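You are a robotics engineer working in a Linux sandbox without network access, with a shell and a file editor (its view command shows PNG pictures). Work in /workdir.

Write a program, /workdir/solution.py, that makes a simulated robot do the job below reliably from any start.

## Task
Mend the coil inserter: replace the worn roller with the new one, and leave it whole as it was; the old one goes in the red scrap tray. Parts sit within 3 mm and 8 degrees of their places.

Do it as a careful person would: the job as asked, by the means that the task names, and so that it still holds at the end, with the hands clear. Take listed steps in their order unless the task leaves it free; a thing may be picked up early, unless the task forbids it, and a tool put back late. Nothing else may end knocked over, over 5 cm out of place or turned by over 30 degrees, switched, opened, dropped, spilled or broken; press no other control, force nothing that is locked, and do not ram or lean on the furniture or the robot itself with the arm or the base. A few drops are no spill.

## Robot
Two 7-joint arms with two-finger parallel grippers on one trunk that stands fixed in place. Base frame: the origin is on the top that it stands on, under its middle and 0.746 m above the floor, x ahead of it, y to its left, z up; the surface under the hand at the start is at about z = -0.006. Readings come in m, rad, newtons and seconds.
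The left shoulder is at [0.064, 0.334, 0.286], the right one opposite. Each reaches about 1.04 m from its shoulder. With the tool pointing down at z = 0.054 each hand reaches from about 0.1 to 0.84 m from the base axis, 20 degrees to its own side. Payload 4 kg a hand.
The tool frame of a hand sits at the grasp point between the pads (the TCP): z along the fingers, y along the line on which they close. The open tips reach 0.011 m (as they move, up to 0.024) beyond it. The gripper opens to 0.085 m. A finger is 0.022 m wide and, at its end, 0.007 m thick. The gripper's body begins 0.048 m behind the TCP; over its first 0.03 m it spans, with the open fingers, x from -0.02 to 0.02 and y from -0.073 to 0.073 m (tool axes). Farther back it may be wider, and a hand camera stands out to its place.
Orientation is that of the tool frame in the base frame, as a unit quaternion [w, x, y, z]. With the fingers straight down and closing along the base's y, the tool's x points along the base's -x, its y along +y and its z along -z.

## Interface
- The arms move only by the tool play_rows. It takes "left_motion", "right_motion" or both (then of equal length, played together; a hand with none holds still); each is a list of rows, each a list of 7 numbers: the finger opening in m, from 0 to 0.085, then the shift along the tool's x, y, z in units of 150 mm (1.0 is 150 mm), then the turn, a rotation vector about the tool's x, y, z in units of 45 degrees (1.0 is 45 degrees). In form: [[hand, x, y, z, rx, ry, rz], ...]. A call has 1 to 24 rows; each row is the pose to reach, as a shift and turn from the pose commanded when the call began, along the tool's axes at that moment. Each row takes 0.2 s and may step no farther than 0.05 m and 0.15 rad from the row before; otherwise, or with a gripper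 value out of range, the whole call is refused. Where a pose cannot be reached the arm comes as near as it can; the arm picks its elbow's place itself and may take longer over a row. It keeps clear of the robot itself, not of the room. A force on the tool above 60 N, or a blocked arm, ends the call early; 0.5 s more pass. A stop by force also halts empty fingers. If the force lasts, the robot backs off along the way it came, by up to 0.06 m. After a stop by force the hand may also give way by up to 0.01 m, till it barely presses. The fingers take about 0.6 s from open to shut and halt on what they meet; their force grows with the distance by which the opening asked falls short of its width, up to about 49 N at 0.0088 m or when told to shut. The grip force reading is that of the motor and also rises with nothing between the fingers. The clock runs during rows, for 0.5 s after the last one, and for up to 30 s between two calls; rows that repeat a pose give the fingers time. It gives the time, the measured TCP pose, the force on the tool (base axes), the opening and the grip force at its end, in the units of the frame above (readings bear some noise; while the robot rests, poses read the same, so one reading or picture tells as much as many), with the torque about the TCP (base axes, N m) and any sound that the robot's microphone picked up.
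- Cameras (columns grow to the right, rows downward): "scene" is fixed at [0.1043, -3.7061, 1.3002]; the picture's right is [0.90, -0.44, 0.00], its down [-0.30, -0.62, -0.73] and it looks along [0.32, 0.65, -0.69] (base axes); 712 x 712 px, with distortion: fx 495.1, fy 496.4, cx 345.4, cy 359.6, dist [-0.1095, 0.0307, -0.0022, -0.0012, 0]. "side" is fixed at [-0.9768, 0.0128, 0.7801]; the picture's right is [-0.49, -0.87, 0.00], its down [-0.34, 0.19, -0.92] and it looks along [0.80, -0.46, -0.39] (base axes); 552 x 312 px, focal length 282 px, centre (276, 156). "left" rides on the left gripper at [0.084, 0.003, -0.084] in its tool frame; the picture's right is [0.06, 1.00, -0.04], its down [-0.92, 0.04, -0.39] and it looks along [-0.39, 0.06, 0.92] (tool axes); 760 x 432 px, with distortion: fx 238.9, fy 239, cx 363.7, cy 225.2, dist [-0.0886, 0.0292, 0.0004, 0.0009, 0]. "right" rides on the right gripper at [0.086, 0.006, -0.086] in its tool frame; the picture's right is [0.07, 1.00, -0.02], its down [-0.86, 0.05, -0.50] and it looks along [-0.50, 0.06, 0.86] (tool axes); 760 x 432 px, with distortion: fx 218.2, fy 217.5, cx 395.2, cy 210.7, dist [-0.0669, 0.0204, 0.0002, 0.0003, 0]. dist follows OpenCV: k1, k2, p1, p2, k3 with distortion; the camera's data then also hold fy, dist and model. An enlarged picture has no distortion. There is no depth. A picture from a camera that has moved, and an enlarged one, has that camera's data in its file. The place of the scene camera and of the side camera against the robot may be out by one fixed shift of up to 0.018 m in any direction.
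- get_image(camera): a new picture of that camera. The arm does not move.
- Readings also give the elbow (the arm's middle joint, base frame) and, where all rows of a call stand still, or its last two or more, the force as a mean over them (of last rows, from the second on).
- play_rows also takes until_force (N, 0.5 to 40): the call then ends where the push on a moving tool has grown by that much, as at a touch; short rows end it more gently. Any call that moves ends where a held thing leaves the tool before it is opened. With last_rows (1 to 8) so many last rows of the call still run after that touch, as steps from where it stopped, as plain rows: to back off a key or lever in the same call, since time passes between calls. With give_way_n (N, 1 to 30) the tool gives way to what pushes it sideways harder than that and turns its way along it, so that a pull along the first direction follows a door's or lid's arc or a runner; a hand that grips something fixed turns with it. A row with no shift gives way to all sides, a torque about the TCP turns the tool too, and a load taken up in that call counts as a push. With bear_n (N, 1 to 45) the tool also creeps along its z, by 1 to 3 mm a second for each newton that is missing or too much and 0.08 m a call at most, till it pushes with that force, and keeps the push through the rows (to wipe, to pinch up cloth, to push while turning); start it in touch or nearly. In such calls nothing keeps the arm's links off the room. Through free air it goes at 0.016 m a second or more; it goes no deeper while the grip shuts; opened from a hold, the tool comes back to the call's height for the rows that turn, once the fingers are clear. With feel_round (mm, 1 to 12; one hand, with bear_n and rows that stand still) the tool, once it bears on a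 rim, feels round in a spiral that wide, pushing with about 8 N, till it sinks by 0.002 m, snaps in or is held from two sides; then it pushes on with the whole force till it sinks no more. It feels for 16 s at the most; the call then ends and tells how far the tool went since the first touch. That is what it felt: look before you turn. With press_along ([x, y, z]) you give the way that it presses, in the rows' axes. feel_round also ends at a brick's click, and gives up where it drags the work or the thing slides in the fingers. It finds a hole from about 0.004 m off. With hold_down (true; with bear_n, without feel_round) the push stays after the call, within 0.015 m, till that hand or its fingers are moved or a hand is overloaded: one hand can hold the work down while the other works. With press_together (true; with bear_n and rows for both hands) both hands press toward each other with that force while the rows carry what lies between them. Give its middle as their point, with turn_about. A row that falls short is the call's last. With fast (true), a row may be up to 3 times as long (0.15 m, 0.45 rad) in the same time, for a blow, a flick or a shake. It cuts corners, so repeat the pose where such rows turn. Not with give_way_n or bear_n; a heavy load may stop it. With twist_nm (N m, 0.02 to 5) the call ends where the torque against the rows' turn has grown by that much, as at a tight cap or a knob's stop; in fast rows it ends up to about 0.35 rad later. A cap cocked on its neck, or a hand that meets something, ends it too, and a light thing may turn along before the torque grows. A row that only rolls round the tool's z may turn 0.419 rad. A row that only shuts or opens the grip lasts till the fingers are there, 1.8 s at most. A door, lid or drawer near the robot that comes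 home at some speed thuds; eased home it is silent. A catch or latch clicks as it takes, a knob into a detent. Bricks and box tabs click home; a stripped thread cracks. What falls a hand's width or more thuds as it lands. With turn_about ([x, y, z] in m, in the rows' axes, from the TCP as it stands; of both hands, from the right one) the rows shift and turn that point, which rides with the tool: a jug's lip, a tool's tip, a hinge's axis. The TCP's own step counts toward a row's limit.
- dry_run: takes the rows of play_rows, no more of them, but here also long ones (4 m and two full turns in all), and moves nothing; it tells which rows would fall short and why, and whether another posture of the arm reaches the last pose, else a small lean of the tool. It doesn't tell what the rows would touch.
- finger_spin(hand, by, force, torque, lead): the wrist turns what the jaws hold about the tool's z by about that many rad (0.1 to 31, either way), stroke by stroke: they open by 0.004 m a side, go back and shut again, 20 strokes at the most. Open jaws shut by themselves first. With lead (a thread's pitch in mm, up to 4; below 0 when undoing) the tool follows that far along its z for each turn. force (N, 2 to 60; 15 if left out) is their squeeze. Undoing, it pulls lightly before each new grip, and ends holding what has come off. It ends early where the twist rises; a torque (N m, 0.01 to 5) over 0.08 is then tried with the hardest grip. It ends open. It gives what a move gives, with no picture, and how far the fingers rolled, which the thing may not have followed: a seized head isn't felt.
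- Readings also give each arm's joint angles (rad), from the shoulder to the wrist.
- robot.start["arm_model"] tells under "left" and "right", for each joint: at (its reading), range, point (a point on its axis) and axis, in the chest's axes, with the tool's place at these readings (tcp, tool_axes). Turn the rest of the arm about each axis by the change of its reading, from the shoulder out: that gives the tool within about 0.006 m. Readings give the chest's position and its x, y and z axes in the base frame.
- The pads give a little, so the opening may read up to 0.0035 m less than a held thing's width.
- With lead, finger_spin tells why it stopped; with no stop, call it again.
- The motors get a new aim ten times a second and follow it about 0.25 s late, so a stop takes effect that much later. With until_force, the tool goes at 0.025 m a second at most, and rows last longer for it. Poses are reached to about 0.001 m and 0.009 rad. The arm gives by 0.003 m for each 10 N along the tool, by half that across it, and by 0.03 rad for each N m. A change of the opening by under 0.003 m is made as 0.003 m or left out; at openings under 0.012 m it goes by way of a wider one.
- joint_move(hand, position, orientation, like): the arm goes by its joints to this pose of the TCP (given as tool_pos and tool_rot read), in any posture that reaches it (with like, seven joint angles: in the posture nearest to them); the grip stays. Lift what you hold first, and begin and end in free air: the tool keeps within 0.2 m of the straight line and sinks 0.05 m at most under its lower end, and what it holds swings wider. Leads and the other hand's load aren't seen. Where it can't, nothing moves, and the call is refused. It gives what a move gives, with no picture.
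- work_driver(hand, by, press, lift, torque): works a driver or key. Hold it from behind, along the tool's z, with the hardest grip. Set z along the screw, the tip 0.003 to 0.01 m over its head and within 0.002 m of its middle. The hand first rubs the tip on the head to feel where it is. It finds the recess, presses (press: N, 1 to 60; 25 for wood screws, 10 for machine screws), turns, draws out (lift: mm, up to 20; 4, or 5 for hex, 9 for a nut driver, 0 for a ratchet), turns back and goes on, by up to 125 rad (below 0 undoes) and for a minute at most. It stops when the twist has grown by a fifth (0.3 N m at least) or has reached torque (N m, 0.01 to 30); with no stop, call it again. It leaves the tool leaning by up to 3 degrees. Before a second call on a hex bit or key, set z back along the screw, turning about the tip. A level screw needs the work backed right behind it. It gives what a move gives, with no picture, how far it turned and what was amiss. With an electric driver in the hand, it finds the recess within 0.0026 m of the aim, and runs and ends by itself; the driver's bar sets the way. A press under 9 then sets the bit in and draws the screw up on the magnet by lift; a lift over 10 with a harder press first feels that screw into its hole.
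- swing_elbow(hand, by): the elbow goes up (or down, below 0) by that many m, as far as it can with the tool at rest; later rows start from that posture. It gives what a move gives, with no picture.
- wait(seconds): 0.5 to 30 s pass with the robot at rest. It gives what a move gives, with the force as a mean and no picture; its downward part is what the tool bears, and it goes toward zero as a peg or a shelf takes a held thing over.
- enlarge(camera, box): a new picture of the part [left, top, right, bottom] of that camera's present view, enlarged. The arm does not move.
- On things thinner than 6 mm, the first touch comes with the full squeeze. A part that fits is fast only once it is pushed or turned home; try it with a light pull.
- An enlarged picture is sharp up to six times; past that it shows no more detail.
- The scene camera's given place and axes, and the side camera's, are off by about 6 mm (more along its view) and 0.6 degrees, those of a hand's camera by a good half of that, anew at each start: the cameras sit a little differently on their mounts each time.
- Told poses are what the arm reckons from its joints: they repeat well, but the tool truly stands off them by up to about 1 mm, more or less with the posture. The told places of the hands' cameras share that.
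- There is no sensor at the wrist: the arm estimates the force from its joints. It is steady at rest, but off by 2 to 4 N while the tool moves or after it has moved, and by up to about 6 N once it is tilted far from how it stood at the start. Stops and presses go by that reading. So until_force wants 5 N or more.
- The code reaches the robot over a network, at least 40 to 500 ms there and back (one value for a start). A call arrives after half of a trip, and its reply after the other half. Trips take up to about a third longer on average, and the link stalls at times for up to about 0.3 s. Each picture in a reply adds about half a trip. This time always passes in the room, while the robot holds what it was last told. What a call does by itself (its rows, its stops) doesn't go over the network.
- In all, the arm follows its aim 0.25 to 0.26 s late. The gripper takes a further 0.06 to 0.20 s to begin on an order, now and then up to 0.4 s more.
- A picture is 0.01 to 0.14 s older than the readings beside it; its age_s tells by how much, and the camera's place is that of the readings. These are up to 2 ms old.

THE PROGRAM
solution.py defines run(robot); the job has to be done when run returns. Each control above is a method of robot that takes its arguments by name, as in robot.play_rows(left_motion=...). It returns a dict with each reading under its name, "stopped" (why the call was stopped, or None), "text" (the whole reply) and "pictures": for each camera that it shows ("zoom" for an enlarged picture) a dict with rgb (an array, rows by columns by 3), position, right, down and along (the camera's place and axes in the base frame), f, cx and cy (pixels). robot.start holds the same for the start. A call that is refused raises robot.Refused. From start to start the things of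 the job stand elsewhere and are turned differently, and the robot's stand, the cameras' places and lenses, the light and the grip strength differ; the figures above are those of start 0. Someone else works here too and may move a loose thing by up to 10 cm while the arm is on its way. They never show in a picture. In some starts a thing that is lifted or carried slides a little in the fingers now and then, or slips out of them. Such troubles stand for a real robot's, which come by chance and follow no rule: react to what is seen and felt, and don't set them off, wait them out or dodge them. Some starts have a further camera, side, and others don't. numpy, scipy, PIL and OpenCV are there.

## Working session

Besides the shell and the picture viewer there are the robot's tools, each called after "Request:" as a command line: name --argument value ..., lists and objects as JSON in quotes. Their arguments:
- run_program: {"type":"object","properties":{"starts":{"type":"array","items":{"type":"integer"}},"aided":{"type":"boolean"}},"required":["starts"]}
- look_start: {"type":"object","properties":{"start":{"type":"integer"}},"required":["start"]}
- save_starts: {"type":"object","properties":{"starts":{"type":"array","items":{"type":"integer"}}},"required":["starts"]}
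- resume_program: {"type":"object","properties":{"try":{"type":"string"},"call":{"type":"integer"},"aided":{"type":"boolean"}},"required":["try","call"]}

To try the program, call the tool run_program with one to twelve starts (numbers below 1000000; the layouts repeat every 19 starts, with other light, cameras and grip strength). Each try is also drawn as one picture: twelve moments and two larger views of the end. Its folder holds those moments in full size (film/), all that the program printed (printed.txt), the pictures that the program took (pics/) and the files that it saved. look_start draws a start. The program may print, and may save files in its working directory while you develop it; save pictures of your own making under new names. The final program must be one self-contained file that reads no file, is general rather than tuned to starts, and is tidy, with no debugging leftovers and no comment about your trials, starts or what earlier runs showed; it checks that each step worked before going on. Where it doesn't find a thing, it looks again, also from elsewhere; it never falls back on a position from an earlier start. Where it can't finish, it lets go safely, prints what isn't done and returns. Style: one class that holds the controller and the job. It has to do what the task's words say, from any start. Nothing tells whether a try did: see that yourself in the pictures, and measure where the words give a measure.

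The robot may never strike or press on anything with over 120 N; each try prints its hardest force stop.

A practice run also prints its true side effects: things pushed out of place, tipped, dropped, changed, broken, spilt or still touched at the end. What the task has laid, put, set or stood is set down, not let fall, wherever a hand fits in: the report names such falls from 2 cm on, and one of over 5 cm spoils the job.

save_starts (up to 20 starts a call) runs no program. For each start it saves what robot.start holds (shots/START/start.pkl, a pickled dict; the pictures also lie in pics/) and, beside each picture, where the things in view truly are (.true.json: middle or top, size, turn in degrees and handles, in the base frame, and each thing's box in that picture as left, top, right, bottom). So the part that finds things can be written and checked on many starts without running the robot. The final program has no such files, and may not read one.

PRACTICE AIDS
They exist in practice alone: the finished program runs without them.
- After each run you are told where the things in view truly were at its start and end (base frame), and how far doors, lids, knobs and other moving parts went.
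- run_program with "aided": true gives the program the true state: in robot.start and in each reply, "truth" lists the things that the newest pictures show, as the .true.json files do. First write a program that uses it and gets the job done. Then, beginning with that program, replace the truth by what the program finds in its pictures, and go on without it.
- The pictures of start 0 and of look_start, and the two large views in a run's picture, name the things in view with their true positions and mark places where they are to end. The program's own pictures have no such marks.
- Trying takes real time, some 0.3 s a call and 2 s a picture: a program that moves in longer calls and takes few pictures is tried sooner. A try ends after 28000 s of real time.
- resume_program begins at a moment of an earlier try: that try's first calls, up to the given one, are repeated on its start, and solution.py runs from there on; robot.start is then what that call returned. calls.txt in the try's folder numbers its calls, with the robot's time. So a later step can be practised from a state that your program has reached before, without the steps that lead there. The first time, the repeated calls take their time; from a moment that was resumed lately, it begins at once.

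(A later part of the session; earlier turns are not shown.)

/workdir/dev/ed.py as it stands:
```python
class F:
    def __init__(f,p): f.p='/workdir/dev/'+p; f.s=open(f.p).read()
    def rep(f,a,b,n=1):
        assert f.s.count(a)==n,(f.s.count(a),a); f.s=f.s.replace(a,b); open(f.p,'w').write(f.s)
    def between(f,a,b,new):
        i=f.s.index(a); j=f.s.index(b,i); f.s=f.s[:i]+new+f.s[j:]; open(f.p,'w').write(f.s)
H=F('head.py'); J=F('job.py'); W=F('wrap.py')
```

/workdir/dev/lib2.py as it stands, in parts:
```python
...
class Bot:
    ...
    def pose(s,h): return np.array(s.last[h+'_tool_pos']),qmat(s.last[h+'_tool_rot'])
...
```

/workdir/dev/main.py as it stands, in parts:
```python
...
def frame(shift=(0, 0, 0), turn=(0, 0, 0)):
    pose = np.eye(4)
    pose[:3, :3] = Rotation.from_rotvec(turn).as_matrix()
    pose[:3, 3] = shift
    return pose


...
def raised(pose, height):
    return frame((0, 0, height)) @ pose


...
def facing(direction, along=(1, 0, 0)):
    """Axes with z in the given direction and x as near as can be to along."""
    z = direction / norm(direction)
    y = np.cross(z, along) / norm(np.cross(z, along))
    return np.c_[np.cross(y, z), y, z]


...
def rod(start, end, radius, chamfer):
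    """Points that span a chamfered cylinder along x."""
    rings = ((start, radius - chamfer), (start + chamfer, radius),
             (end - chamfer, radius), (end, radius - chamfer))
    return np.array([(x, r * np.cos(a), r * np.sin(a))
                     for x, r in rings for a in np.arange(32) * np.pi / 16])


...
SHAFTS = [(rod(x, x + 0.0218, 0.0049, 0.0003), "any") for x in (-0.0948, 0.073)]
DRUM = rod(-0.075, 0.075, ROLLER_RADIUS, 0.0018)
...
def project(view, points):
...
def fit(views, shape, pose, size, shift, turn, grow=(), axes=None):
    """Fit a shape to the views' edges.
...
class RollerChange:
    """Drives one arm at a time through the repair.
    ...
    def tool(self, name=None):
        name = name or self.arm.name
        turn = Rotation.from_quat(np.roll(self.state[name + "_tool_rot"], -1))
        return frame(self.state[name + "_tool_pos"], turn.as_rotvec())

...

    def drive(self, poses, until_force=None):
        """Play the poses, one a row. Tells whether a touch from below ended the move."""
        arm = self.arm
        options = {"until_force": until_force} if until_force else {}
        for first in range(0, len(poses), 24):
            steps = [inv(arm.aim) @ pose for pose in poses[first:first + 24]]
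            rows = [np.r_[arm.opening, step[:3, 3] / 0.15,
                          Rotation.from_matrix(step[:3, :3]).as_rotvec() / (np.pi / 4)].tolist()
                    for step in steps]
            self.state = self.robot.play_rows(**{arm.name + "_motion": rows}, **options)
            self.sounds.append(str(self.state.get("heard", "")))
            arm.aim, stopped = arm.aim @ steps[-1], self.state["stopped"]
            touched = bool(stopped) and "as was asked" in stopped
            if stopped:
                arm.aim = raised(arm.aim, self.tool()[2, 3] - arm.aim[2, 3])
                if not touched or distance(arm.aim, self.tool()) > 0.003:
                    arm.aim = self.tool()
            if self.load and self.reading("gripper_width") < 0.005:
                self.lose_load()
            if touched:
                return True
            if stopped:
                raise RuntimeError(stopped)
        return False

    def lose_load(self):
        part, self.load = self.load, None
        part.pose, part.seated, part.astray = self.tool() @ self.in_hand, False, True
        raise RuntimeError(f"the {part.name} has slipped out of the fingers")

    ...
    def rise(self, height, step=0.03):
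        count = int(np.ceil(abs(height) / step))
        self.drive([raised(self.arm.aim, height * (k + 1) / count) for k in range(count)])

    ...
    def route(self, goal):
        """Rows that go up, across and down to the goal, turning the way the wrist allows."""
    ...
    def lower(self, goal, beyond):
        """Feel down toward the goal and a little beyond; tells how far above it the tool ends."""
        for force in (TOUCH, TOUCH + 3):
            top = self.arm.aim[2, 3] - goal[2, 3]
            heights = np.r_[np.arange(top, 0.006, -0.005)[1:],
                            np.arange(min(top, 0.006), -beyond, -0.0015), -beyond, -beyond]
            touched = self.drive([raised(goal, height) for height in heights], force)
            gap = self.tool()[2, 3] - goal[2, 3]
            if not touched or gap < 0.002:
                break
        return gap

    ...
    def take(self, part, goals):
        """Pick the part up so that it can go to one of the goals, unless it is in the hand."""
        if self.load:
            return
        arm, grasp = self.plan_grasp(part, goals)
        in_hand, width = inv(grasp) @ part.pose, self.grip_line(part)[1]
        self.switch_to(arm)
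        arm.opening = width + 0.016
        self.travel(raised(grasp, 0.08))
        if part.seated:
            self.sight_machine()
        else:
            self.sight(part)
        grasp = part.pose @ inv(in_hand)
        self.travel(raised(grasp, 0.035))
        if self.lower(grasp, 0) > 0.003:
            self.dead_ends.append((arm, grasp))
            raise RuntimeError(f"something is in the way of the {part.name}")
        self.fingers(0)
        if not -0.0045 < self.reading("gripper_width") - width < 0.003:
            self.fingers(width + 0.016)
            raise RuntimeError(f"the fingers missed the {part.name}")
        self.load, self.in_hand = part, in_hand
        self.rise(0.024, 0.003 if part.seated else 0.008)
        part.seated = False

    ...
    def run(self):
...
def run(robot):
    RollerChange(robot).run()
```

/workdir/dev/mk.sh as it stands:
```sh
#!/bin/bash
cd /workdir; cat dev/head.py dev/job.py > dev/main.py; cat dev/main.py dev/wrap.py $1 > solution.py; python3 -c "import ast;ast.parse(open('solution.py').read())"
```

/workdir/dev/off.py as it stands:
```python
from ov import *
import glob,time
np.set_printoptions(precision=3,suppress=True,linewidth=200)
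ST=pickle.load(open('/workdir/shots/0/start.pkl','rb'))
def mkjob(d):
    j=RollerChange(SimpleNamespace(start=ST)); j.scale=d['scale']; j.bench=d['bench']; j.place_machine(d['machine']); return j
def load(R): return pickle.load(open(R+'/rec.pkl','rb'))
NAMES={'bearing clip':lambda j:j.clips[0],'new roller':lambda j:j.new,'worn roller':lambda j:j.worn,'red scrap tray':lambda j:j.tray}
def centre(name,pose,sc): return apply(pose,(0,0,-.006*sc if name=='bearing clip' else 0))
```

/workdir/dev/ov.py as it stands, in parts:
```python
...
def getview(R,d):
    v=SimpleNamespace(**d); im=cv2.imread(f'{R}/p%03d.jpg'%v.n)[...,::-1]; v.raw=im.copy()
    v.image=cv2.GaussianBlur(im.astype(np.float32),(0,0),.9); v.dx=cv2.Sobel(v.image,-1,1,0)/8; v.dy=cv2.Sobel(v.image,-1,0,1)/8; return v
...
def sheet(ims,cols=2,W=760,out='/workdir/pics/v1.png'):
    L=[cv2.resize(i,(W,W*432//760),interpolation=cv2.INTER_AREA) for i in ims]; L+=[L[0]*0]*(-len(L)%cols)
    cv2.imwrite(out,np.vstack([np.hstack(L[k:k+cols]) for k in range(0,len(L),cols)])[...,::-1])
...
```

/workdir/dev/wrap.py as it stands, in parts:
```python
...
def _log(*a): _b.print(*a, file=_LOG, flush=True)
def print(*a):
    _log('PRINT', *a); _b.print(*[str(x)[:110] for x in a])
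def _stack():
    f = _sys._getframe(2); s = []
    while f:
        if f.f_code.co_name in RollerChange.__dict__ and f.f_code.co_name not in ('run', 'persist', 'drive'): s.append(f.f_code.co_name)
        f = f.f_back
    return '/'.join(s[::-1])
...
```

View /workdir/pics/v1.png

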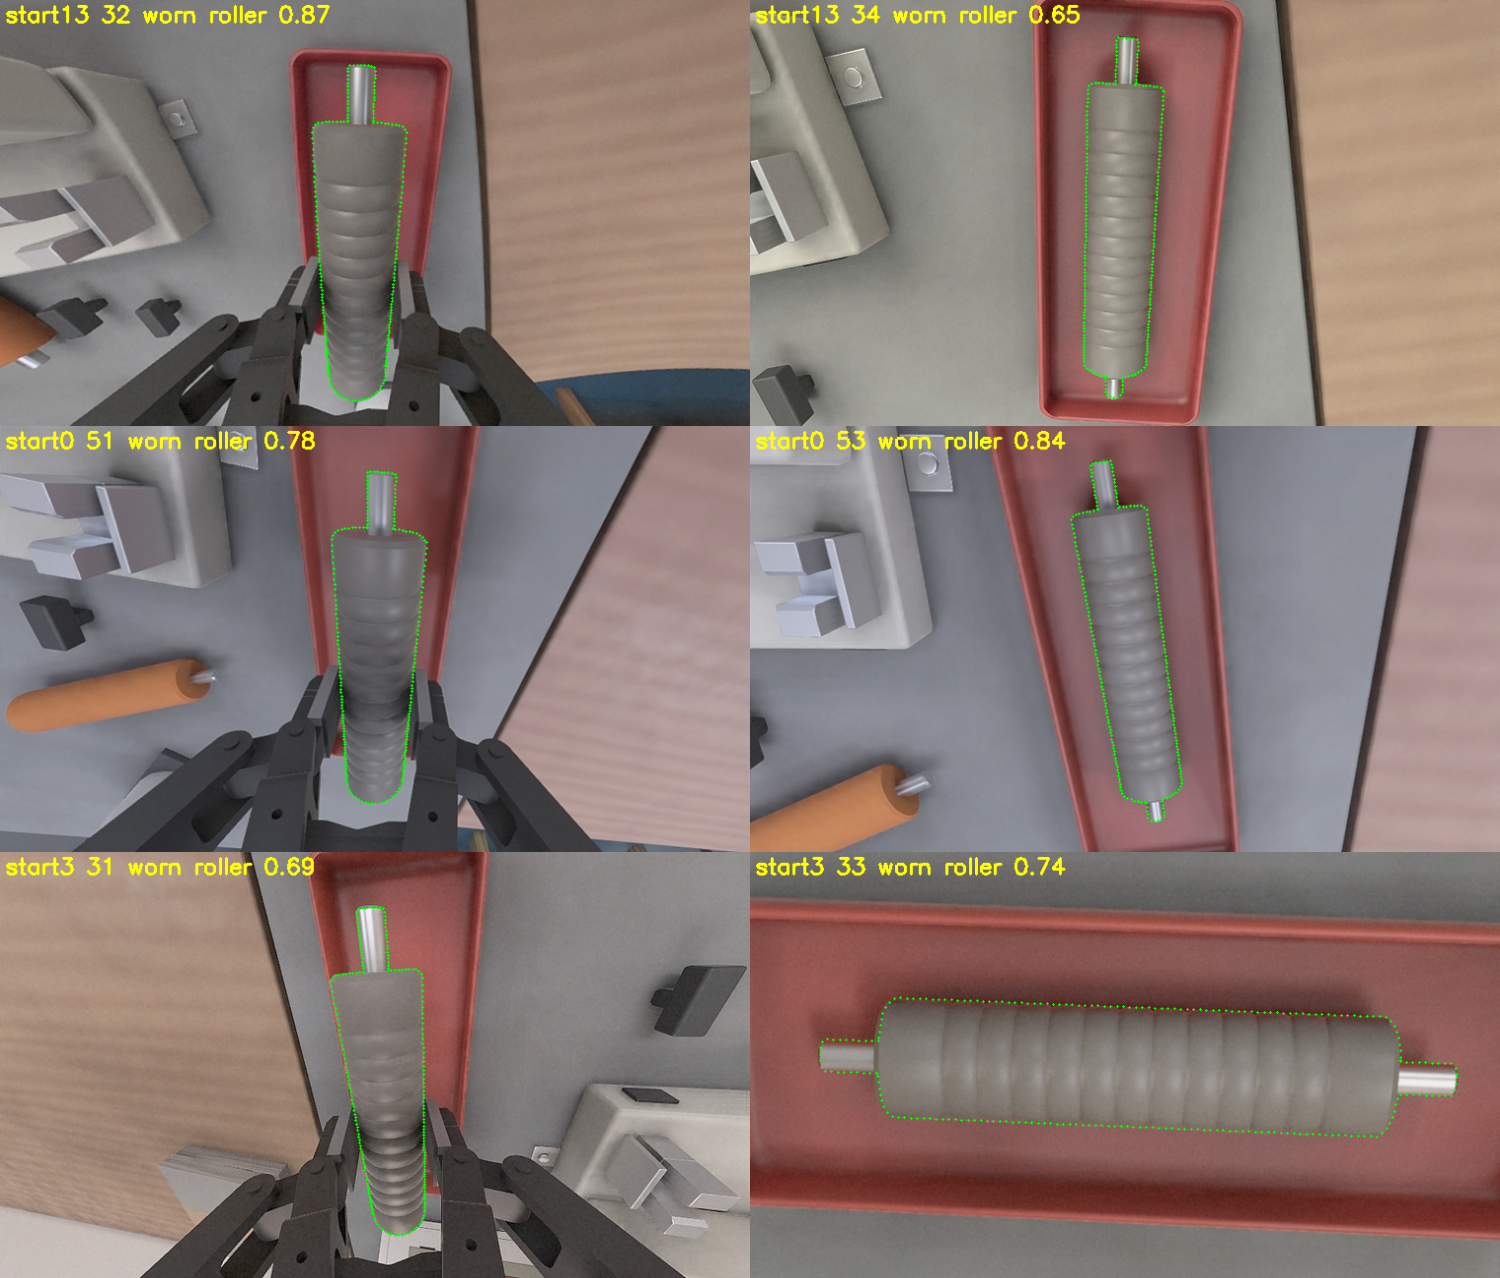

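```bash
cd /workdir; cat > dev/g4.py <<'E'
from off import *
# rectified side profile of the worn roller
ims=[]
for R,n in (('runs/010_start3',33),('runs/010_start13',34),('runs/010_start10',35)):
    rec,views=load(R); r=rec[n-1]; v=getview(R,r['views'][-1]); P=r['res']['pose']; s=r['size'][0]
    ax=P[:3,0]; side=np.cross(ax,P[:3,3]-v.eye); side/=norm(side)
    X,Y=np.meshgrid(np.arange(-750,750)/7500.,np.arange(-180,180)/7500.)
    G=P[:3,3]+s*(X[...,None]*ax+Y[...,None]*side)
    im=cv2.remap(v.raw,project(v,G.reshape(-1,3)).reshape(*X.shape,2).astype(np.float32),None,cv2.INTER_CUBIC)
    im=np.clip((im.astype(float)-20)*2,0,255).astype(np.uint8)
    for k in range(-6,7): x=int(750+k*.00875*7500); cv2.line(im,(x,0),(x,30),(0,255,0),1); cv2.line(im,(x,330),(x,360),(0,255,0),1)
    for y in (45,315):
        for x in range(100,1400,20): im[y,x]=(255,255,0)
    ims.append(im)
cv2.imwrite('pics/v1.png',np.vstack(ims)[...,::-1])
E
python3 dev/g4.py
```

```text
(no output)
```

View /workdir/pics/v1.png

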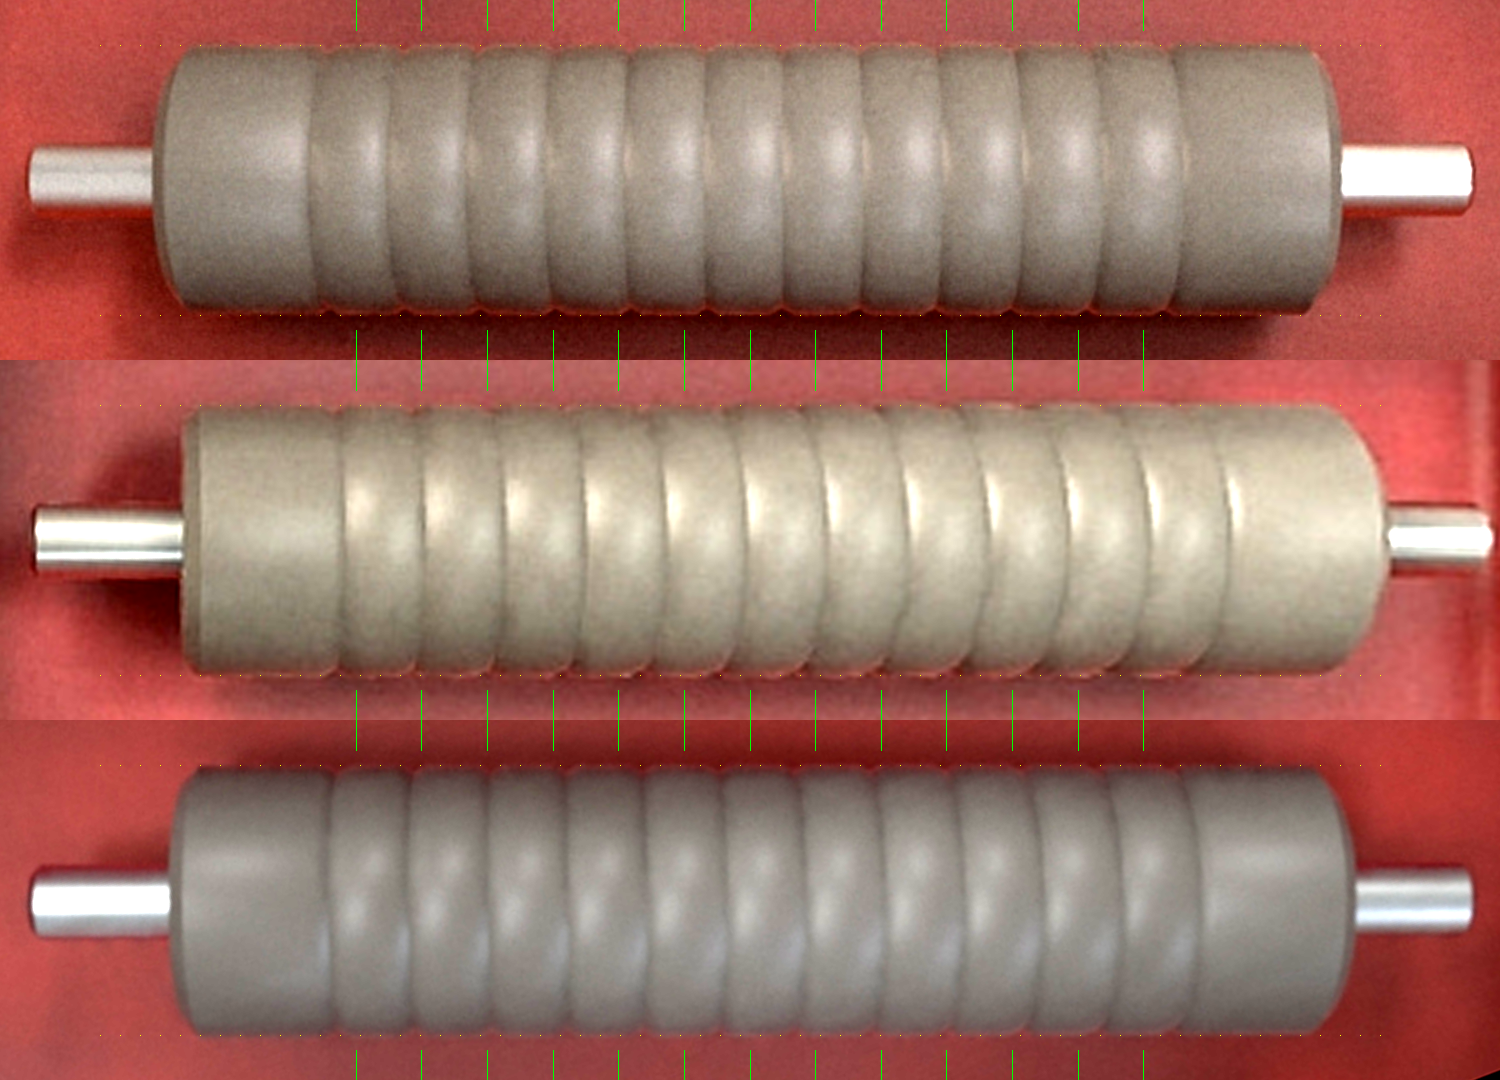

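```bash
cd /workdir; cat > dev/t8.py <<'E'
from off import *
def bead(a,b,R,cx,cr):
    return np.array([(x,r*np.cos(t),r*np.sin(t)) for x,r in ((a,R-cr),(a+cx,R),(b-cx,R),(b,R-cr)) for t in np.arange(32)*np.pi/16])
E=[-.075]+list(np.arange(-55,56,10)/1e3)+[.075]
M={'plain':[(DRUM,'any')]+SHAFTS,
 'thin.3':[(rod(-.075,.075,.0177,.0018),'any')]+SHAFTS,
 'thin.5':[(rod(-.075,.075,.0175,.0018),'any')]+SHAFTS,
 'mid.5':[(rod(-.06,.06,.0175,.0018),'any'),(rod(-.075,-.054,.018,.0018),'any'),(rod(.054,.075,.018,.0018),'any')]+SHAFTS,
 'bead1.2':[(rod(a,b,.018,.0012),'any') for a,b in zip(E,E[1:])]+SHAFTS,
 'bead3':[(bead(a,b,.018,.003,.0012),'any') for a,b in zip(E,E[1:])]+SHAFTS}
print(list(M))
for R in sorted(glob.glob('runs/009*')+glob.glob('runs/010*')):
    rec,views=load(R)
    for r in rec:
        if r['name']!='worn roller' or r['res']['support']<.5: continue
        v=getview(R,r['views'][-1]); t=[np.array(x['centre']) for x in r['truth'] if x['name']=='worn roller']
        if not t: continue
        out=[]
        for k,sh in M.items():
            f=fit([v],sh,r['pose'],r['size'],*r['args'],**r['kw']); out.append('%.2f %4.1f'%(f.support,1e3*norm(f.pose[:3,3]-t[0]-(0,0,.0012))))
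        print(R[5:].ljust(12),r['where'].split('/')[-1].ljust(10),' | '.join(out))
E
python3 dev/t8.py
```

```text
['plain', 'thin.3', 'thin.5', 'mid.5', 'bead1.2', 'bead3']
009_start0   sight_load 0.84  2.0 | 0.81  2.9 | 0.83  3.3 | 0.84  2.6 | 0.79  1.9 | 0.77  1.9
009_start0   match      0.76  1.5 | 0.76  2.4 | 0.73  3.4 | 0.74  2.0 | 0.73  1.7 | 0.75  1.5
009_start11  sight_load 0.84  0.7 | 0.83  1.1 | 0.80  1.7 | 0.82  1.2 | 0.77  0.8 | 0.82  0.7
009_start11  match      0.73  1.1 | 0.73  1.9 | 0.70  2.8 | 0.68  1.6 | 0.69  1.3 | 0.71  1.3
009_start12  sight_load 0.87  0.6 | 0.86  1.2 | 0.86  2.0 | 0.87  0.9 | 0.85  0.5 | 0.89  0.7
009_start12  match      0.73  1.5 | 0.68  0.3 | 0.69  0.8 | 0.65  0.8 | 0.71  1.9 | 0.75  1.5
009_start3   sight_load 0.86  0.7 | 0.84  1.0 | 0.81  1.7 | 0.82  0.7 | 0.87  0.7 | 0.77  0.6
009_start3   match      0.73  1.5 | 0.71  0.7 | 0.69  1.6 | 0.61  0.7 | 0.77  1.9 | 0.67  1.2
009_start4   sight_load 0.90  0.8 | 0.92  1.0 | 0.93  1.6 | 0.90  0.9 | 0.91  0.6 | 0.84  0.7
009_start4   match      0.75  1.0 | 0.73  0.6 | 0.72  1.1 | 0.74  0.7 | 0.76  1.6 | 0.72  1.0
009_start7   sight_load 0.89  1.4 | 0.89  2.2 | 0.85  2.8 | 0.93  1.9 | 0.90  1.4 | 0.87  1.8
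009_start7   match      0.78  0.6 | 0.76  1.9 | 0.66  7.8 | 0.63  6.2 | 0.74  0.7 | 0.73  0.6
009_start9   sight_load 0.90  1.6 | 0.91  0.5 | 0.92  0.4 | 0.89  0.9 | 0.93  1.7 | 0.87  1.1
009_start9   match      0.79  0.8 | 0.80  1.0 | 0.79  2.2 | 0.70  0.3 | 0.82  1.2 | 0.79  0.6
010_start0   sight_load 0.78  1.1 | 0.81  1.9 | 0.79  2.5 | 0.80  1.9 | 0.80  1.0 | 0.74  1.3
010_start0   match      0.83  2.3 | 0.83  1.0 | 0.77  2.2 | 0.77  0.8 | 0.83  2.7 | 0.79  1.5
010_start10  sight_load 0.82  1.2 | 0.83  1.4 | 0.80  1.8 | 0.78  1.1 | 0.81  1.3 | 0.85  1.2
010_start10  match      0.69  2.5 | 0.71  0.9 | 0.61  1.7 | 0.62  1.1 | 0.67  2.1 | 0.62  2.0
010_start13  sight_load 0.87  0.8 | 0.89  1.3 | 0.84  1.9 | 0.80  1.1 | 0.86  0.8 | 0.91  0.8
010_start13  match      0.65  3.2 | 0.68  2.6 | 0.63  2.6 | 0.59  3.0 | 0.64  3.5 | 0.58  3.1
010_start3   sight_load 0.68  0.5 | 0.69  0.8 | 0.69  1.4 | 0.71  0.5 | 0.70  0.6 | 0.69  0.3
010_start3   match      0.73  3.7 | 0.75  3.5 | 0.66  3.5 | 0.68  2.3 | 0.80  2.6 | 0.75  2.5
```

```bash
cd /workdir; cat > dev/t9.py <<'E'
from off import *
import main
_p=main.polish; S={}
def polish(step,weights,offsets,slopes,slack):
    r=_p(step,weights,offsets,slopes,slack)
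    m=offsets-(slopes@r[0])[:,None]; t=weights*np.exp(-(m/(3*slack[:,None]))**2); k=t.argmax(1); i=np.arange(len(k))
    S['m']=m[i,k]; S['w']=weights[i,k]; S['s']=slack; return r
main.polish=polish
_e=main.edge_profiles
def ep(view,pixels,normals,tones,reach): S['p']=pixels; S['n']=normals; return _e(view,pixels,normals,tones,reach)
main.edge_profiles=ep
ims=[]
for R,n in (('runs/010_start3',33),('runs/010_start13',34),('runs/010_start10',35),('runs/010_start3',31)):
    rec,views=load(R); r=rec[n-1]; v=getview(R,r['views'][-1])
    f=main.fit([v],r['shape'],r['pose'],r['size'],*r['args'],**r['kw'])
    im=v.raw.copy()
    for p,nn,m,w,s in zip(S['p'],S['n'],S['m'],S['w'],S['s']):
        col=(0,255,0) if abs(m)<s and w>.4 else (0,0,255) if abs(m)<s else (255,255,0)
        cv2.line(im,tuple(p.round().astype(int)),tuple((p+5*m*nn).round().astype(int)),col,1)
    print(f.support,S['s'].mean(),np.percentile(abs(S['m']),[50,75,90]),np.percentile(S['w'],[10,25,50])); ims.append(im)
sheet(ims)
E
python3 dev/t9.py
```

```text
0.731939774342789 1.3790102933697423 [0.543 1.365 2.513] [0.417 0.483 0.571]
0.6473666179695214 1.3000000000000005 [0.587 3.101 4.979] [0.411 0.491 0.576]
0.6906933629463459 1.44846392607644 [0.596 1.812 6.095] [0.37  0.446 0.508]
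0.6762718371246258 1.3000000000000003 [0.739 1.586 3.057] [0.611 0.691 0.746]
```

View /workdir/pics/v1.png

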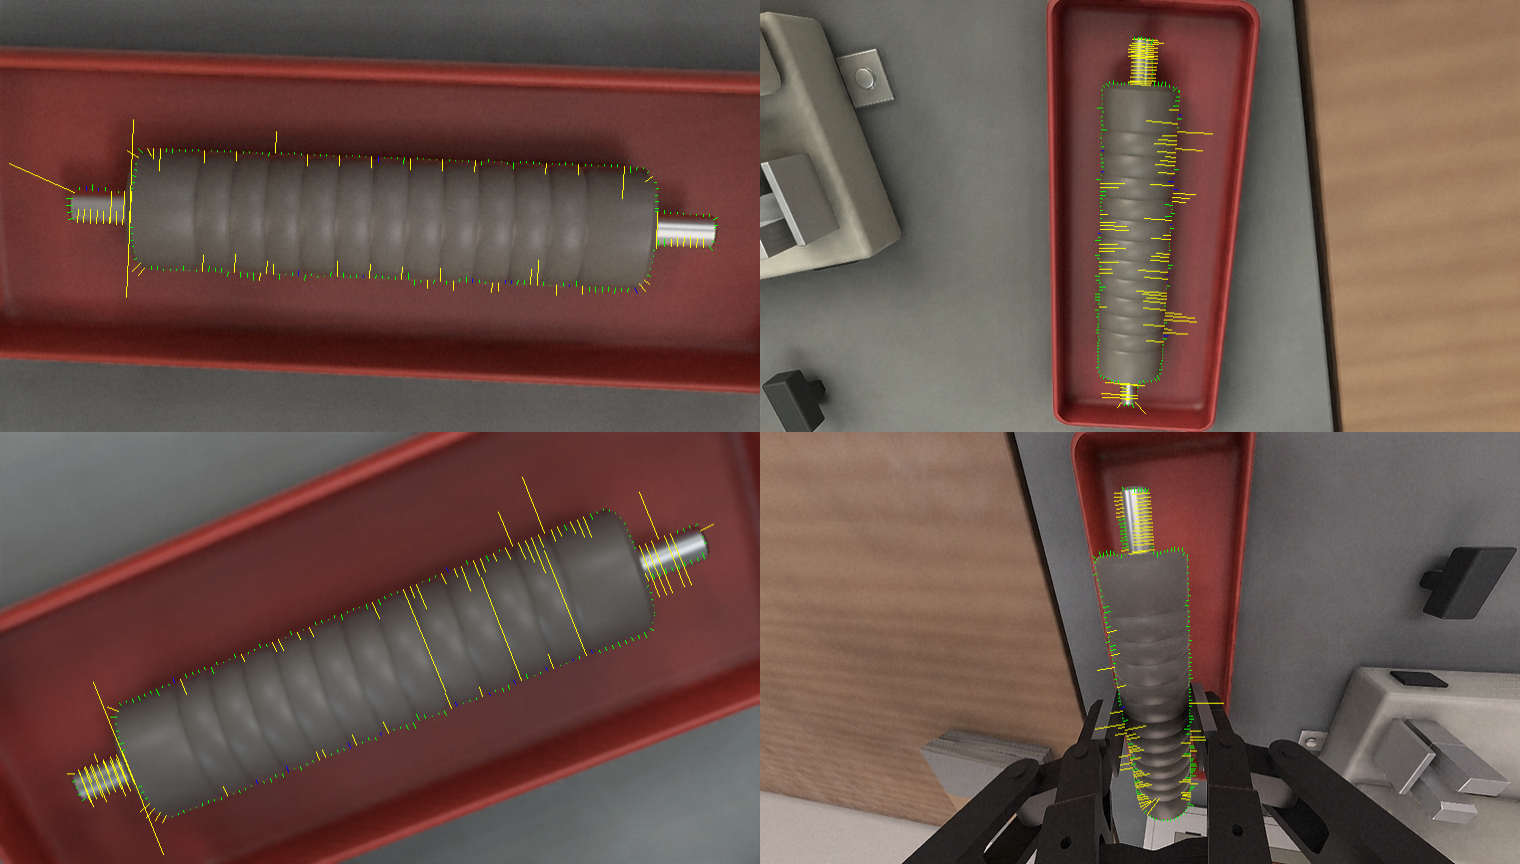

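```bash
cd /workdir/dev; cat > /tmp/e.py <<'E'
from ed import *
J.rep('''    def drive(self, poses, until_force=None):''','''    def above(self, pose, height):
        """The pose that much higher. Empty fingers come and go square to their closing line."""
        up = np.array((0, 0, 1)) if self.load else facing(pose[:3, 1], (0, 0, 1))[:, 0]
        return frame(up * height / up[2]) @ pose

    def drive(self, poses, until_force=None):''')
J.rep("arm.aim = raised(arm.aim, self.tool()[2, 3] - arm.aim[2, 3])","arm.aim = self.above(arm.aim, self.tool()[2, 3] - arm.aim[2, 3])")
J.rep("self.drive([raised(self.arm.aim, height * (k + 1) / count)","self.drive([self.above(self.arm.aim, height * (k + 1) / count)")
J.rep("self.drive([raised(goal, height) for height in heights], force)","self.drive([self.above(goal, height) for height in heights], force)")
J.rep("self.travel(raised(grasp, 0.08))","self.travel(self.above(grasp, 0.08))")
J.rep("self.travel(raised(grasp, 0.035))","self.travel(self.above(grasp, 0.035))")
E
PYTHONPATH=. python3 /tmp/e.py
cat > drop.py <<'E'

def _hook(job):
    rng = np.random.default_rng(int(abs(np.sum(job.state['pictures']['left']['rgb']))) + SEED)
    kinds = {'w': [job.worn], 'n': [job.new], 'c': job.clips}
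    left = dict(DROPS)
    travel = RollerChange.travel
    def dropping(self, goal):
        kind = next((k for k, v in kinds.items() if any(self.load is p for p in v)), None)
        if kind and left.get(kind) and _stack().endswith('carry') and rng.random() < CHANCE[kind]:
            left[kind] -= 1
            rows = self.route(goal); k = int(rng.integers(0, len(rows)))
            self.drive(rows[:max(0, k - 3)])
            arm = self.arm
            steps = [inv(arm.aim) @ p for p in rows[max(0, k - 3):k + 1]]
            R = [np.r_[0, s[:3, 3] / .15, Rotation.from_matrix(s[:3, :3]).as_rotvec() / (np.pi / 4)].tolist() for s in steps]
            R[-1][0] = .06
            self.state = self.robot.play_rows(**{arm.name + '_motion': R}); arm.aim = arm.aim @ steps[-1]
            _log('PRINT FORCED DROP', self.load.name, k, len(rows))
            self.drive([arm.aim]); self.drive([arm.aim] * 3)
            self.lose_load()
        return travel(self, goal)
    RollerChange.travel = dropping
    job.run()
E
cat > mkd.sh <<'E'
#!/bin/bash
# mkd.sh "w=2,n=1,c=0" SEED
cd /workdir; (echo; echo "DROPS = dict($1); SEED = $2; CHANCE = dict(w=1, n=1, c=${3:-0.5})"; cat dev/drop.py) > /tmp/hook.py; dev/mk.sh /tmp/hook.py
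E
chmod +x mkd.sh; ./mkd.sh "w=2,n=2" 0
```

```text
(no output)
```

Request:
run_program --starts '[14,16,17,18,2,5]' --aided true

```text
start 14: the program ran to its end; ended at 417 s after 265 calls; force stops 0; side effects: none; picture: runs/011_start14/film.png
truly, at the start (base frame, m): new roller middle [0.18, 0.016, 0.017], turned -67.0 degrees; bearing clip middle [0.289, 0.028, 0.086], turned -85.0 degrees; bearing clip middle [0.304, -0.144, 0.086], turned -85.0 degrees; worn roller middle [0.297, -0.058, 0.066], turned -85.0 degrees; scrap tray top [0.256, -0.239, 0.003], turned -99.0 degrees; roller leaflet middle [0.55, -0.085, 0.142], turned -84.0 degrees; banded greyboard pack middle [0.564, -0.472, 0.026], turned -103.0 degrees; banded greyboard pack middle [0.564, -0.468, 0.008], turned -100.0 degrees; red scrap tray middle [0.256, -0.239, 0.012], turned -99.0 degrees
truly, at the end (base frame, m): new roller middle [0.192, -0.169, 0.035], turned -79.0 degrees; bearing clip middle [0.128, -0.068, 0.013], turned -85.0 degrees; bearing clip middle [0.153, -0.15, 0.012], turned -135.0 degrees; worn roller middle [0.297, -0.058, 0.066], turned -85.0 degrees; scrap tray top [0.26, -0.257, 0.003], turned -97.0 degrees; yellow binding disc middle [0.174, 0.309, 0.019], turned 5.0 degrees; blue binding disc middle [0.215, 0.312, 0.019], turned 5.0 degrees; red binding disc middle [0.256, 0.314, 0.019], turned 5.0 degrees
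Trying again: the worn roller has slipped out of the fingers
Trying again: the worn roller has slipped out of the fingers
Trying again: the new roller is not where it was
Trying again: the new roller has slipped out of the fingers
Trying again: the new roller has slipped out of the fingers
Trying again: the new roller doesn't come to rest where it should
Trying again: the new roller doesn't come to rest where it should
Trying again: the new roller doesn't come to rest where it should
Trying again: the new roller doesn't come to rest where it should
Trying again: the new roller doesn't come to rest where it should
Trying again: the new roller doesn't come to rest where it should
Trying again: the new roller doesn't come to rest where it should
Stopped: it went wrong too often. Not done: fit the new roller; refit the first clip; refit the second clip

start 16: the program ran to its end; ended at 388 s after 185 calls; force stops 0; side effects: roller worn was dropped, not set down; picture: runs/011_start16/film.png
truly, at the start (base frame, m): new roller middle [0.236, -0.04, 0.013], turned -128.0 degrees; bearing clip middle [0.365, -0.016, 0.076], turned -95.0 degrees; bearing clip middle [0.349, -0.174, 0.076], turned -95.0 degrees; worn roller middle [0.357, -0.095, 0.057], turned -95.0 degrees; scrap tray top [0.34, -0.278, 0.0], turned -127.0 degrees; red scrap tray middle [0.34, -0.278, 0.009], turned -127.0 degrees; roller leaflet middle [0.589, -0.123, 0.123], turned -97.0 degrees; banded greyboard pack middle [0.51, -0.615, 0.023], turned -108.0 degrees; green binding disc middle [0.423, 0.276, 0.016], turned -5.0 degrees; banded greyboard pack middle [0.511, -0.612, 0.005], turned -105.0 degrees; red binding disc middle [0.382, 0.279, 0.016], turned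 -5.0 degrees; blue binding disc middle [0.341, 0.283, 0.016], turned -5.0 degrees; disc binding leaflet middle [0.67, 0.417, 0.123], turned -95.0 degrees; yellow binding disc middle [0.301, 0.287, 0.016], turned -5.0 degrees
truly, at the end (base frame, m): new roller middle [0.304, -0.117, 0.02], turned -97.0 degrees; bearing clip middle [0.254, -0.132, 0.008], turned -85.0 degrees; bearing clip middle [0.187, -0.165, 0.009], turned -95.0 degrees; worn roller middle [0.268, -0.268, 0.031], turned -27.0 degrees; scrap tray top [0.337, -0.284, 0.0], turned -126.0 degrees; punched pocket notebook middle [0.393, 0.609, 0.049], turned -5.0 degrees
Trying again: the arm fell short of its goal
Trying again: the worn roller has slipped out of the fingers
Trying again: the worn roller has slipped out of the fingers
Trying again: something is in the way of the worn roller
Trying again: something is in the way of the worn roller
Trying again: something is in the way of the worn roller
Trying again: something is in the way of the worn roller
Trying again: something is in the way of the worn roller
Trying again: something is in the way of the worn roller
Trying again: something is in the way of the worn roller
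Trying again: something is in the way of the worn roller
Stopped: it went wrong too often. Not done: lay the worn roller in the scrap tray; have the first clip ready; have the second clip ready; fit the new roll

start 17: the program ran to its end; ended at 332 s after 180 calls; force stops 1, the hardest at 60 N; side effects: none; picture: runs/011_start17/film.png
truly, at the start (base frame, m): new roller middle [0.288, 0.157, 0.015], turned -153.0 degrees; bearing clip middle [0.331, -0.012, 0.079], turned -81.0 degrees; bearing clip middle [0.355, -0.17, 0.079], turned -81.0 degrees; worn roller middle [0.343, -0.091, 0.06], turned -81.0 degrees; scrap tray top [0.307, -0.344, 0.002], turned -85.0 degrees; roller leaflet middle [0.586, -0.053, 0.131], turned -81.0 degrees; red scrap tray middle [0.307, -0.344, 0.013], turned -85.0 degrees; banded greyboard pack middle [0.611, -0.55, 0.027], turned -44.0 degrees; banded greyboard pack middle [0.608, -0.548, 0.008], turned -40.0 degrees; green binding disc middle [0.32, 0.284, 0.02], turned 9.0 degrees; red binding disc middle [0.278, 0.278, 0.02], turned 9.0 degrees
truly, at the end (base frame, m): new roller middle [0.288, 0.157, 0.015], turned -153.0 degrees; bearing clip middle [0.234, -0.008, 0.011], turned -81.0 degrees; bearing clip middle [0.253, -0.148, 0.011], turned -81.0 degrees; worn roller middle [0.313, -0.283, 0.015], turned -161.0 degrees; scrap tray top [0.298, -0.368, 0.002], turned -82.0 degrees; red scrap tray middle [0.298, -0.368, 0.013], turned -82.0 degrees
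Trying again: the worn roller has slipped out of the fingers
Trying again: something is in the way of the worn roller
Trying again: stopped in row 3 (right hand): the force on the tool passed its limit at 60 N (the readings are 
Trying again: something is in the way of the worn roller
Trying again: the worn roller has slipped out of the fingers
Trying again: something is in the way of the worn roller
Trying again: something is in the way of the worn roller
Trying again: something is in the way of the worn roller
Trying again: the scrap tray is not where it was
Trying again: something is in the way of the worn roller
Stopped: it went wrong too often. Not done: lay the worn roller in the scrap tray; have the first clip ready; have the second clip ready; fit the new roll

start 18: the program ran to its end; ended at 328 s after 214 calls; force stops 0; side effects: none; picture: runs/011_start18/film.png
truly, at the start (base frame, m): new roller middle [0.148, 0.069, 0.018], turned 39.0 degrees; bearing clip middle [0.242, 0.003, 0.076], turned -51.0 degrees; bearing clip middle [0.341, -0.12, 0.076], turned -51.0 degrees; worn roller middle [0.291, -0.058, 0.057], turned -51.0 degrees; scrap tray top [0.413, -0.184, 0.0], turned -52.0 degrees; roller leaflet middle [0.494, 0.095, 0.128], turned -49.0 degrees; red scrap tray middle [0.413, -0.184, 0.01], turned -52.0 degrees
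truly, at the end (base frame, m): new roller middle [0.311, -0.044, 0.078], turned 129.0 degrees; bearing clip middle [0.165, -0.046, 0.009], turned -51.0 degrees; bearing clip middle [0.245, -0.149, 0.009], turned -51.0 degrees; worn roller middle [0.291, -0.059, 0.057], turned -51.0 degrees; scrap tray top [0.414, -0.183, 0.0], turned -52.0 degrees; roller leaflet middle [0.494, 0.095, 0.128], turned -49.0 degrees; green binding disc middle [0.077, 0.251, 0.015], turned 39.0 degrees; disc binding leaflet middle [0.156, 0.526, 0.128], turned -51.0 degrees; red binding disc middle [0.047, 0.226, 0.015], turned 39.0 degrees; blue binding disc middle [0.016, 0.201, 0.015], turned 39.0 degrees
truly, parts that move: window handle turns from 0 (shut) to 90 (open) degrees: 0 at the start, 0 to 0 on the way, 0 at the end
Trying again: the worn roller has slipped out of the fingers
Trying again: the worn roller has slipped out of the fingers
Trying again: the new roller is not where it was
Trying again: the new roller has slipped out of the fingers
Trying again: something is in the way of the new roller
Trying again: the new roller has slipped out of the fingers
Trying again: something is in the way of the new roller
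Trying again: something is in the way of the new roller
Trying again: something is in the way of the new roller
Trying again: something is in the way of the new roller
Trying again: something is in the way of the new roller
Trying again: something is in the way of the new roller
Stopped: it went wrong too often. Not done: fit the new roller; refit the first clip; refit the second clip

start 2: the program ran to its end; ended at 154 s after 103 calls; force stops 18, the hardest at 69 N; side effects: the hand isn't clear of roller worn; picture: runs/011_start2/film.png
truly, at the start (base frame, m): new roller middle [0.105, -0.115, 0.009], turned 73.0 degrees; bearing clip middle [0.327, -0.08, 0.073], turned -45.0 degrees; bearing clip middle [0.439, -0.193, 0.073], turned -45.0 degrees; worn roller middle [0.383, -0.136, 0.054], turned -45.0 degrees; scrap tray top [0.46, -0.345, -0.004], turned -64.0 degrees; roller leaflet middle [0.538, 0.048, 0.123], turned -47.0 degrees; red scrap tray middle [0.46, -0.345, 0.007], turned -64.0 degrees
truly, at the end (base frame, m): new roller middle [0.105, -0.115, 0.009], turned 73.0 degrees; bearing clip middle [0.306, -0.192, 0.005], turned -45.0 degrees; bearing clip middle [0.364, -0.254, 0.005], turned -90.0 degrees; worn roller middle [0.384, -0.137, 0.054], turned -45.0 degrees; scrap tray top [0.46, -0.345, -0.004], turned -64.0 degrees; roller leaflet middle [0.538, 0.048, 0.123], turned -47.0 degrees; red scrap tray middle [0.46, -0.345, 0.007], turned -64.0 degrees; green binding disc middle [0.137, 0.148, 0.011], turned 45.0 degrees; red binding disc middle [0.11, 0.122, 0.011], turned 45.0 degrees; disc binding leaflet middle [0.189, 0.432, 0.123], turned -45.0 degrees; blue binding disc middle [0.083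, 0.095, 0.011], turned 45.0 degrees; gift box leaflet middle [0.543, -0.089, -0.232], turned -43.0 degrees
Trying again: the worn roller has slipped out of the fingers
Trying again: stopped in row 4 (right hand): the arm was blocked (hand on something outside); the commanded po
Trying again: stopped in row 4 (right hand): the force on the tool passed its limit at 66 N (the readings are 
Trying again: stopped in row 4 (right hand): the force on the tool passed its limit at 69 N (the readings are 
Trying again: stopped in row 4 (right hand): the force on the tool passed its limit at 67 N (the readings are 
Trying again: stopped in row 4 (right hand): the force on the tool passed its limit at 68 N (the readings are 
Trying again: stopped in row 4 (right hand): the force on the tool passed its limit at 68 N (the readings are 
Trying again: stopped in row 4 (right hand): the force on the tool passed its limit at 68 N (the readings are 
Trying again: stopped in row 4 (right hand): the force on the tool passed its limit at 68 N (the readings are 
Trying again: stopped in row 4 (right hand): the force on the tool passed its limit at 69 N (the readings are 
Stopped: it went wrong too often. Not done: lay the worn roller in the scrap tray; have the first clip ready; have the second clip ready; fit the new roll
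Trying again: stopped in row 2 (right hand): the force on the tool passed its limit at 62 N (the readings are 
Trying again: stopped in row 5 (right hand): the force on the tool passed its limit at 65 N (the readings are 
Trying again: stopped in row 5 (right hand): the force on the tool passed its limit at 67 N (the readings are 
Trying again: stopped in row 5 (right hand): the force on the tool passed its limit at 67 N (the readings are 
Trying again: stopped in row 5 (right hand): the force on the tool passed its limit at 68 N (the readings are 
Trying again: stopped in row 5 (right hand): the force on the tool passed its limit at 67 N (the readings are 
Trying again: stopped in row 5 (right hand): the force on the tool passed its limit at 67 N (the readings are 
Trying again: stopped in row 5 (right hand): the force on the tool passed its limit at 69 N (the readings are 
Trying again: stopped in row 5 (right hand): the force on the tool passed its limit at 68 N (the readings are 
Trying again: stopped in row 5 (right hand): the force on the tool passed its limit at 69 N (the readings are 
Not done: drawing the hand back.

start 5: the program ran to its end; ended at 280 s after 213 calls; force stops 0; side effects: roller worn was dropped, not set down; picture: runs/011_start5/film.png
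truly, at the start (base frame, m): new roller middle [0.427, 0.1, 0.016], turned 128.0 degrees; bearing clip middle [0.353, -0.042, 0.08], turned -97.0 degrees; bearing clip middle [0.334, -0.198, 0.08], turned -97.0 degrees; worn roller middle [0.343, -0.12, 0.061], turned -97.0 degrees; scrap tray top [0.274, -0.301, 0.003], turned -91.0 degrees; red scrap tray middle [0.274, -0.301, 0.013], turned -91.0 degrees; roller leaflet middle [0.588, -0.179, 0.129], turned -98.0 degrees; green binding disc middle [0.421, 0.249, 0.021], turned -7.0 degrees; red binding disc middle [0.378, 0.254, 0.021], turned -7.0 degrees; blue binding disc middle [0.336, 0.259, 0.021], turned -7.0 degrees; yellow binding disc middle [0.293, 0.264, 0.021], turned -7.0 degrees
truly, at the end (base frame, m): new roller middle [0.286, -0.112, 0.043], turned 167.0 degrees; bearing clip middle [0.255, -0.046, 0.013], turned -97.0 degrees; bearing clip middle [0.233, -0.186, 0.013], turned -97.0 degrees; worn roller middle [0.314, -0.319, 0.025], turned -169.0 degrees; scrap tray top [0.276, -0.308, 0.003], turned -93.0 degrees; punched pocket notebook middle [0.397, 0.583, 0.056], turned -7.0 degrees
Trying again: the worn roller has slipped out of the fingers
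Trying again: something is in the way of the worn roller
Trying again: the worn roller has slipped out of the fingers
Trying again: the worn roller is not where it was
Trying again: the worn roller doesn't come to rest where it should
Trying again: the worn roller doesn't come to rest where it should
Trying again: the worn roller doesn't come to rest where it should
Trying again: the worn roller doesn't come to rest where it should
Trying again: the worn roller doesn't come to rest where it should
Trying again: the worn roller has slipped out of the fingers
Stopped: it went wrong too often. Not done: lay the worn roller in the scrap tray; have the first clip ready; have the second clip ready; fit the new roll
```

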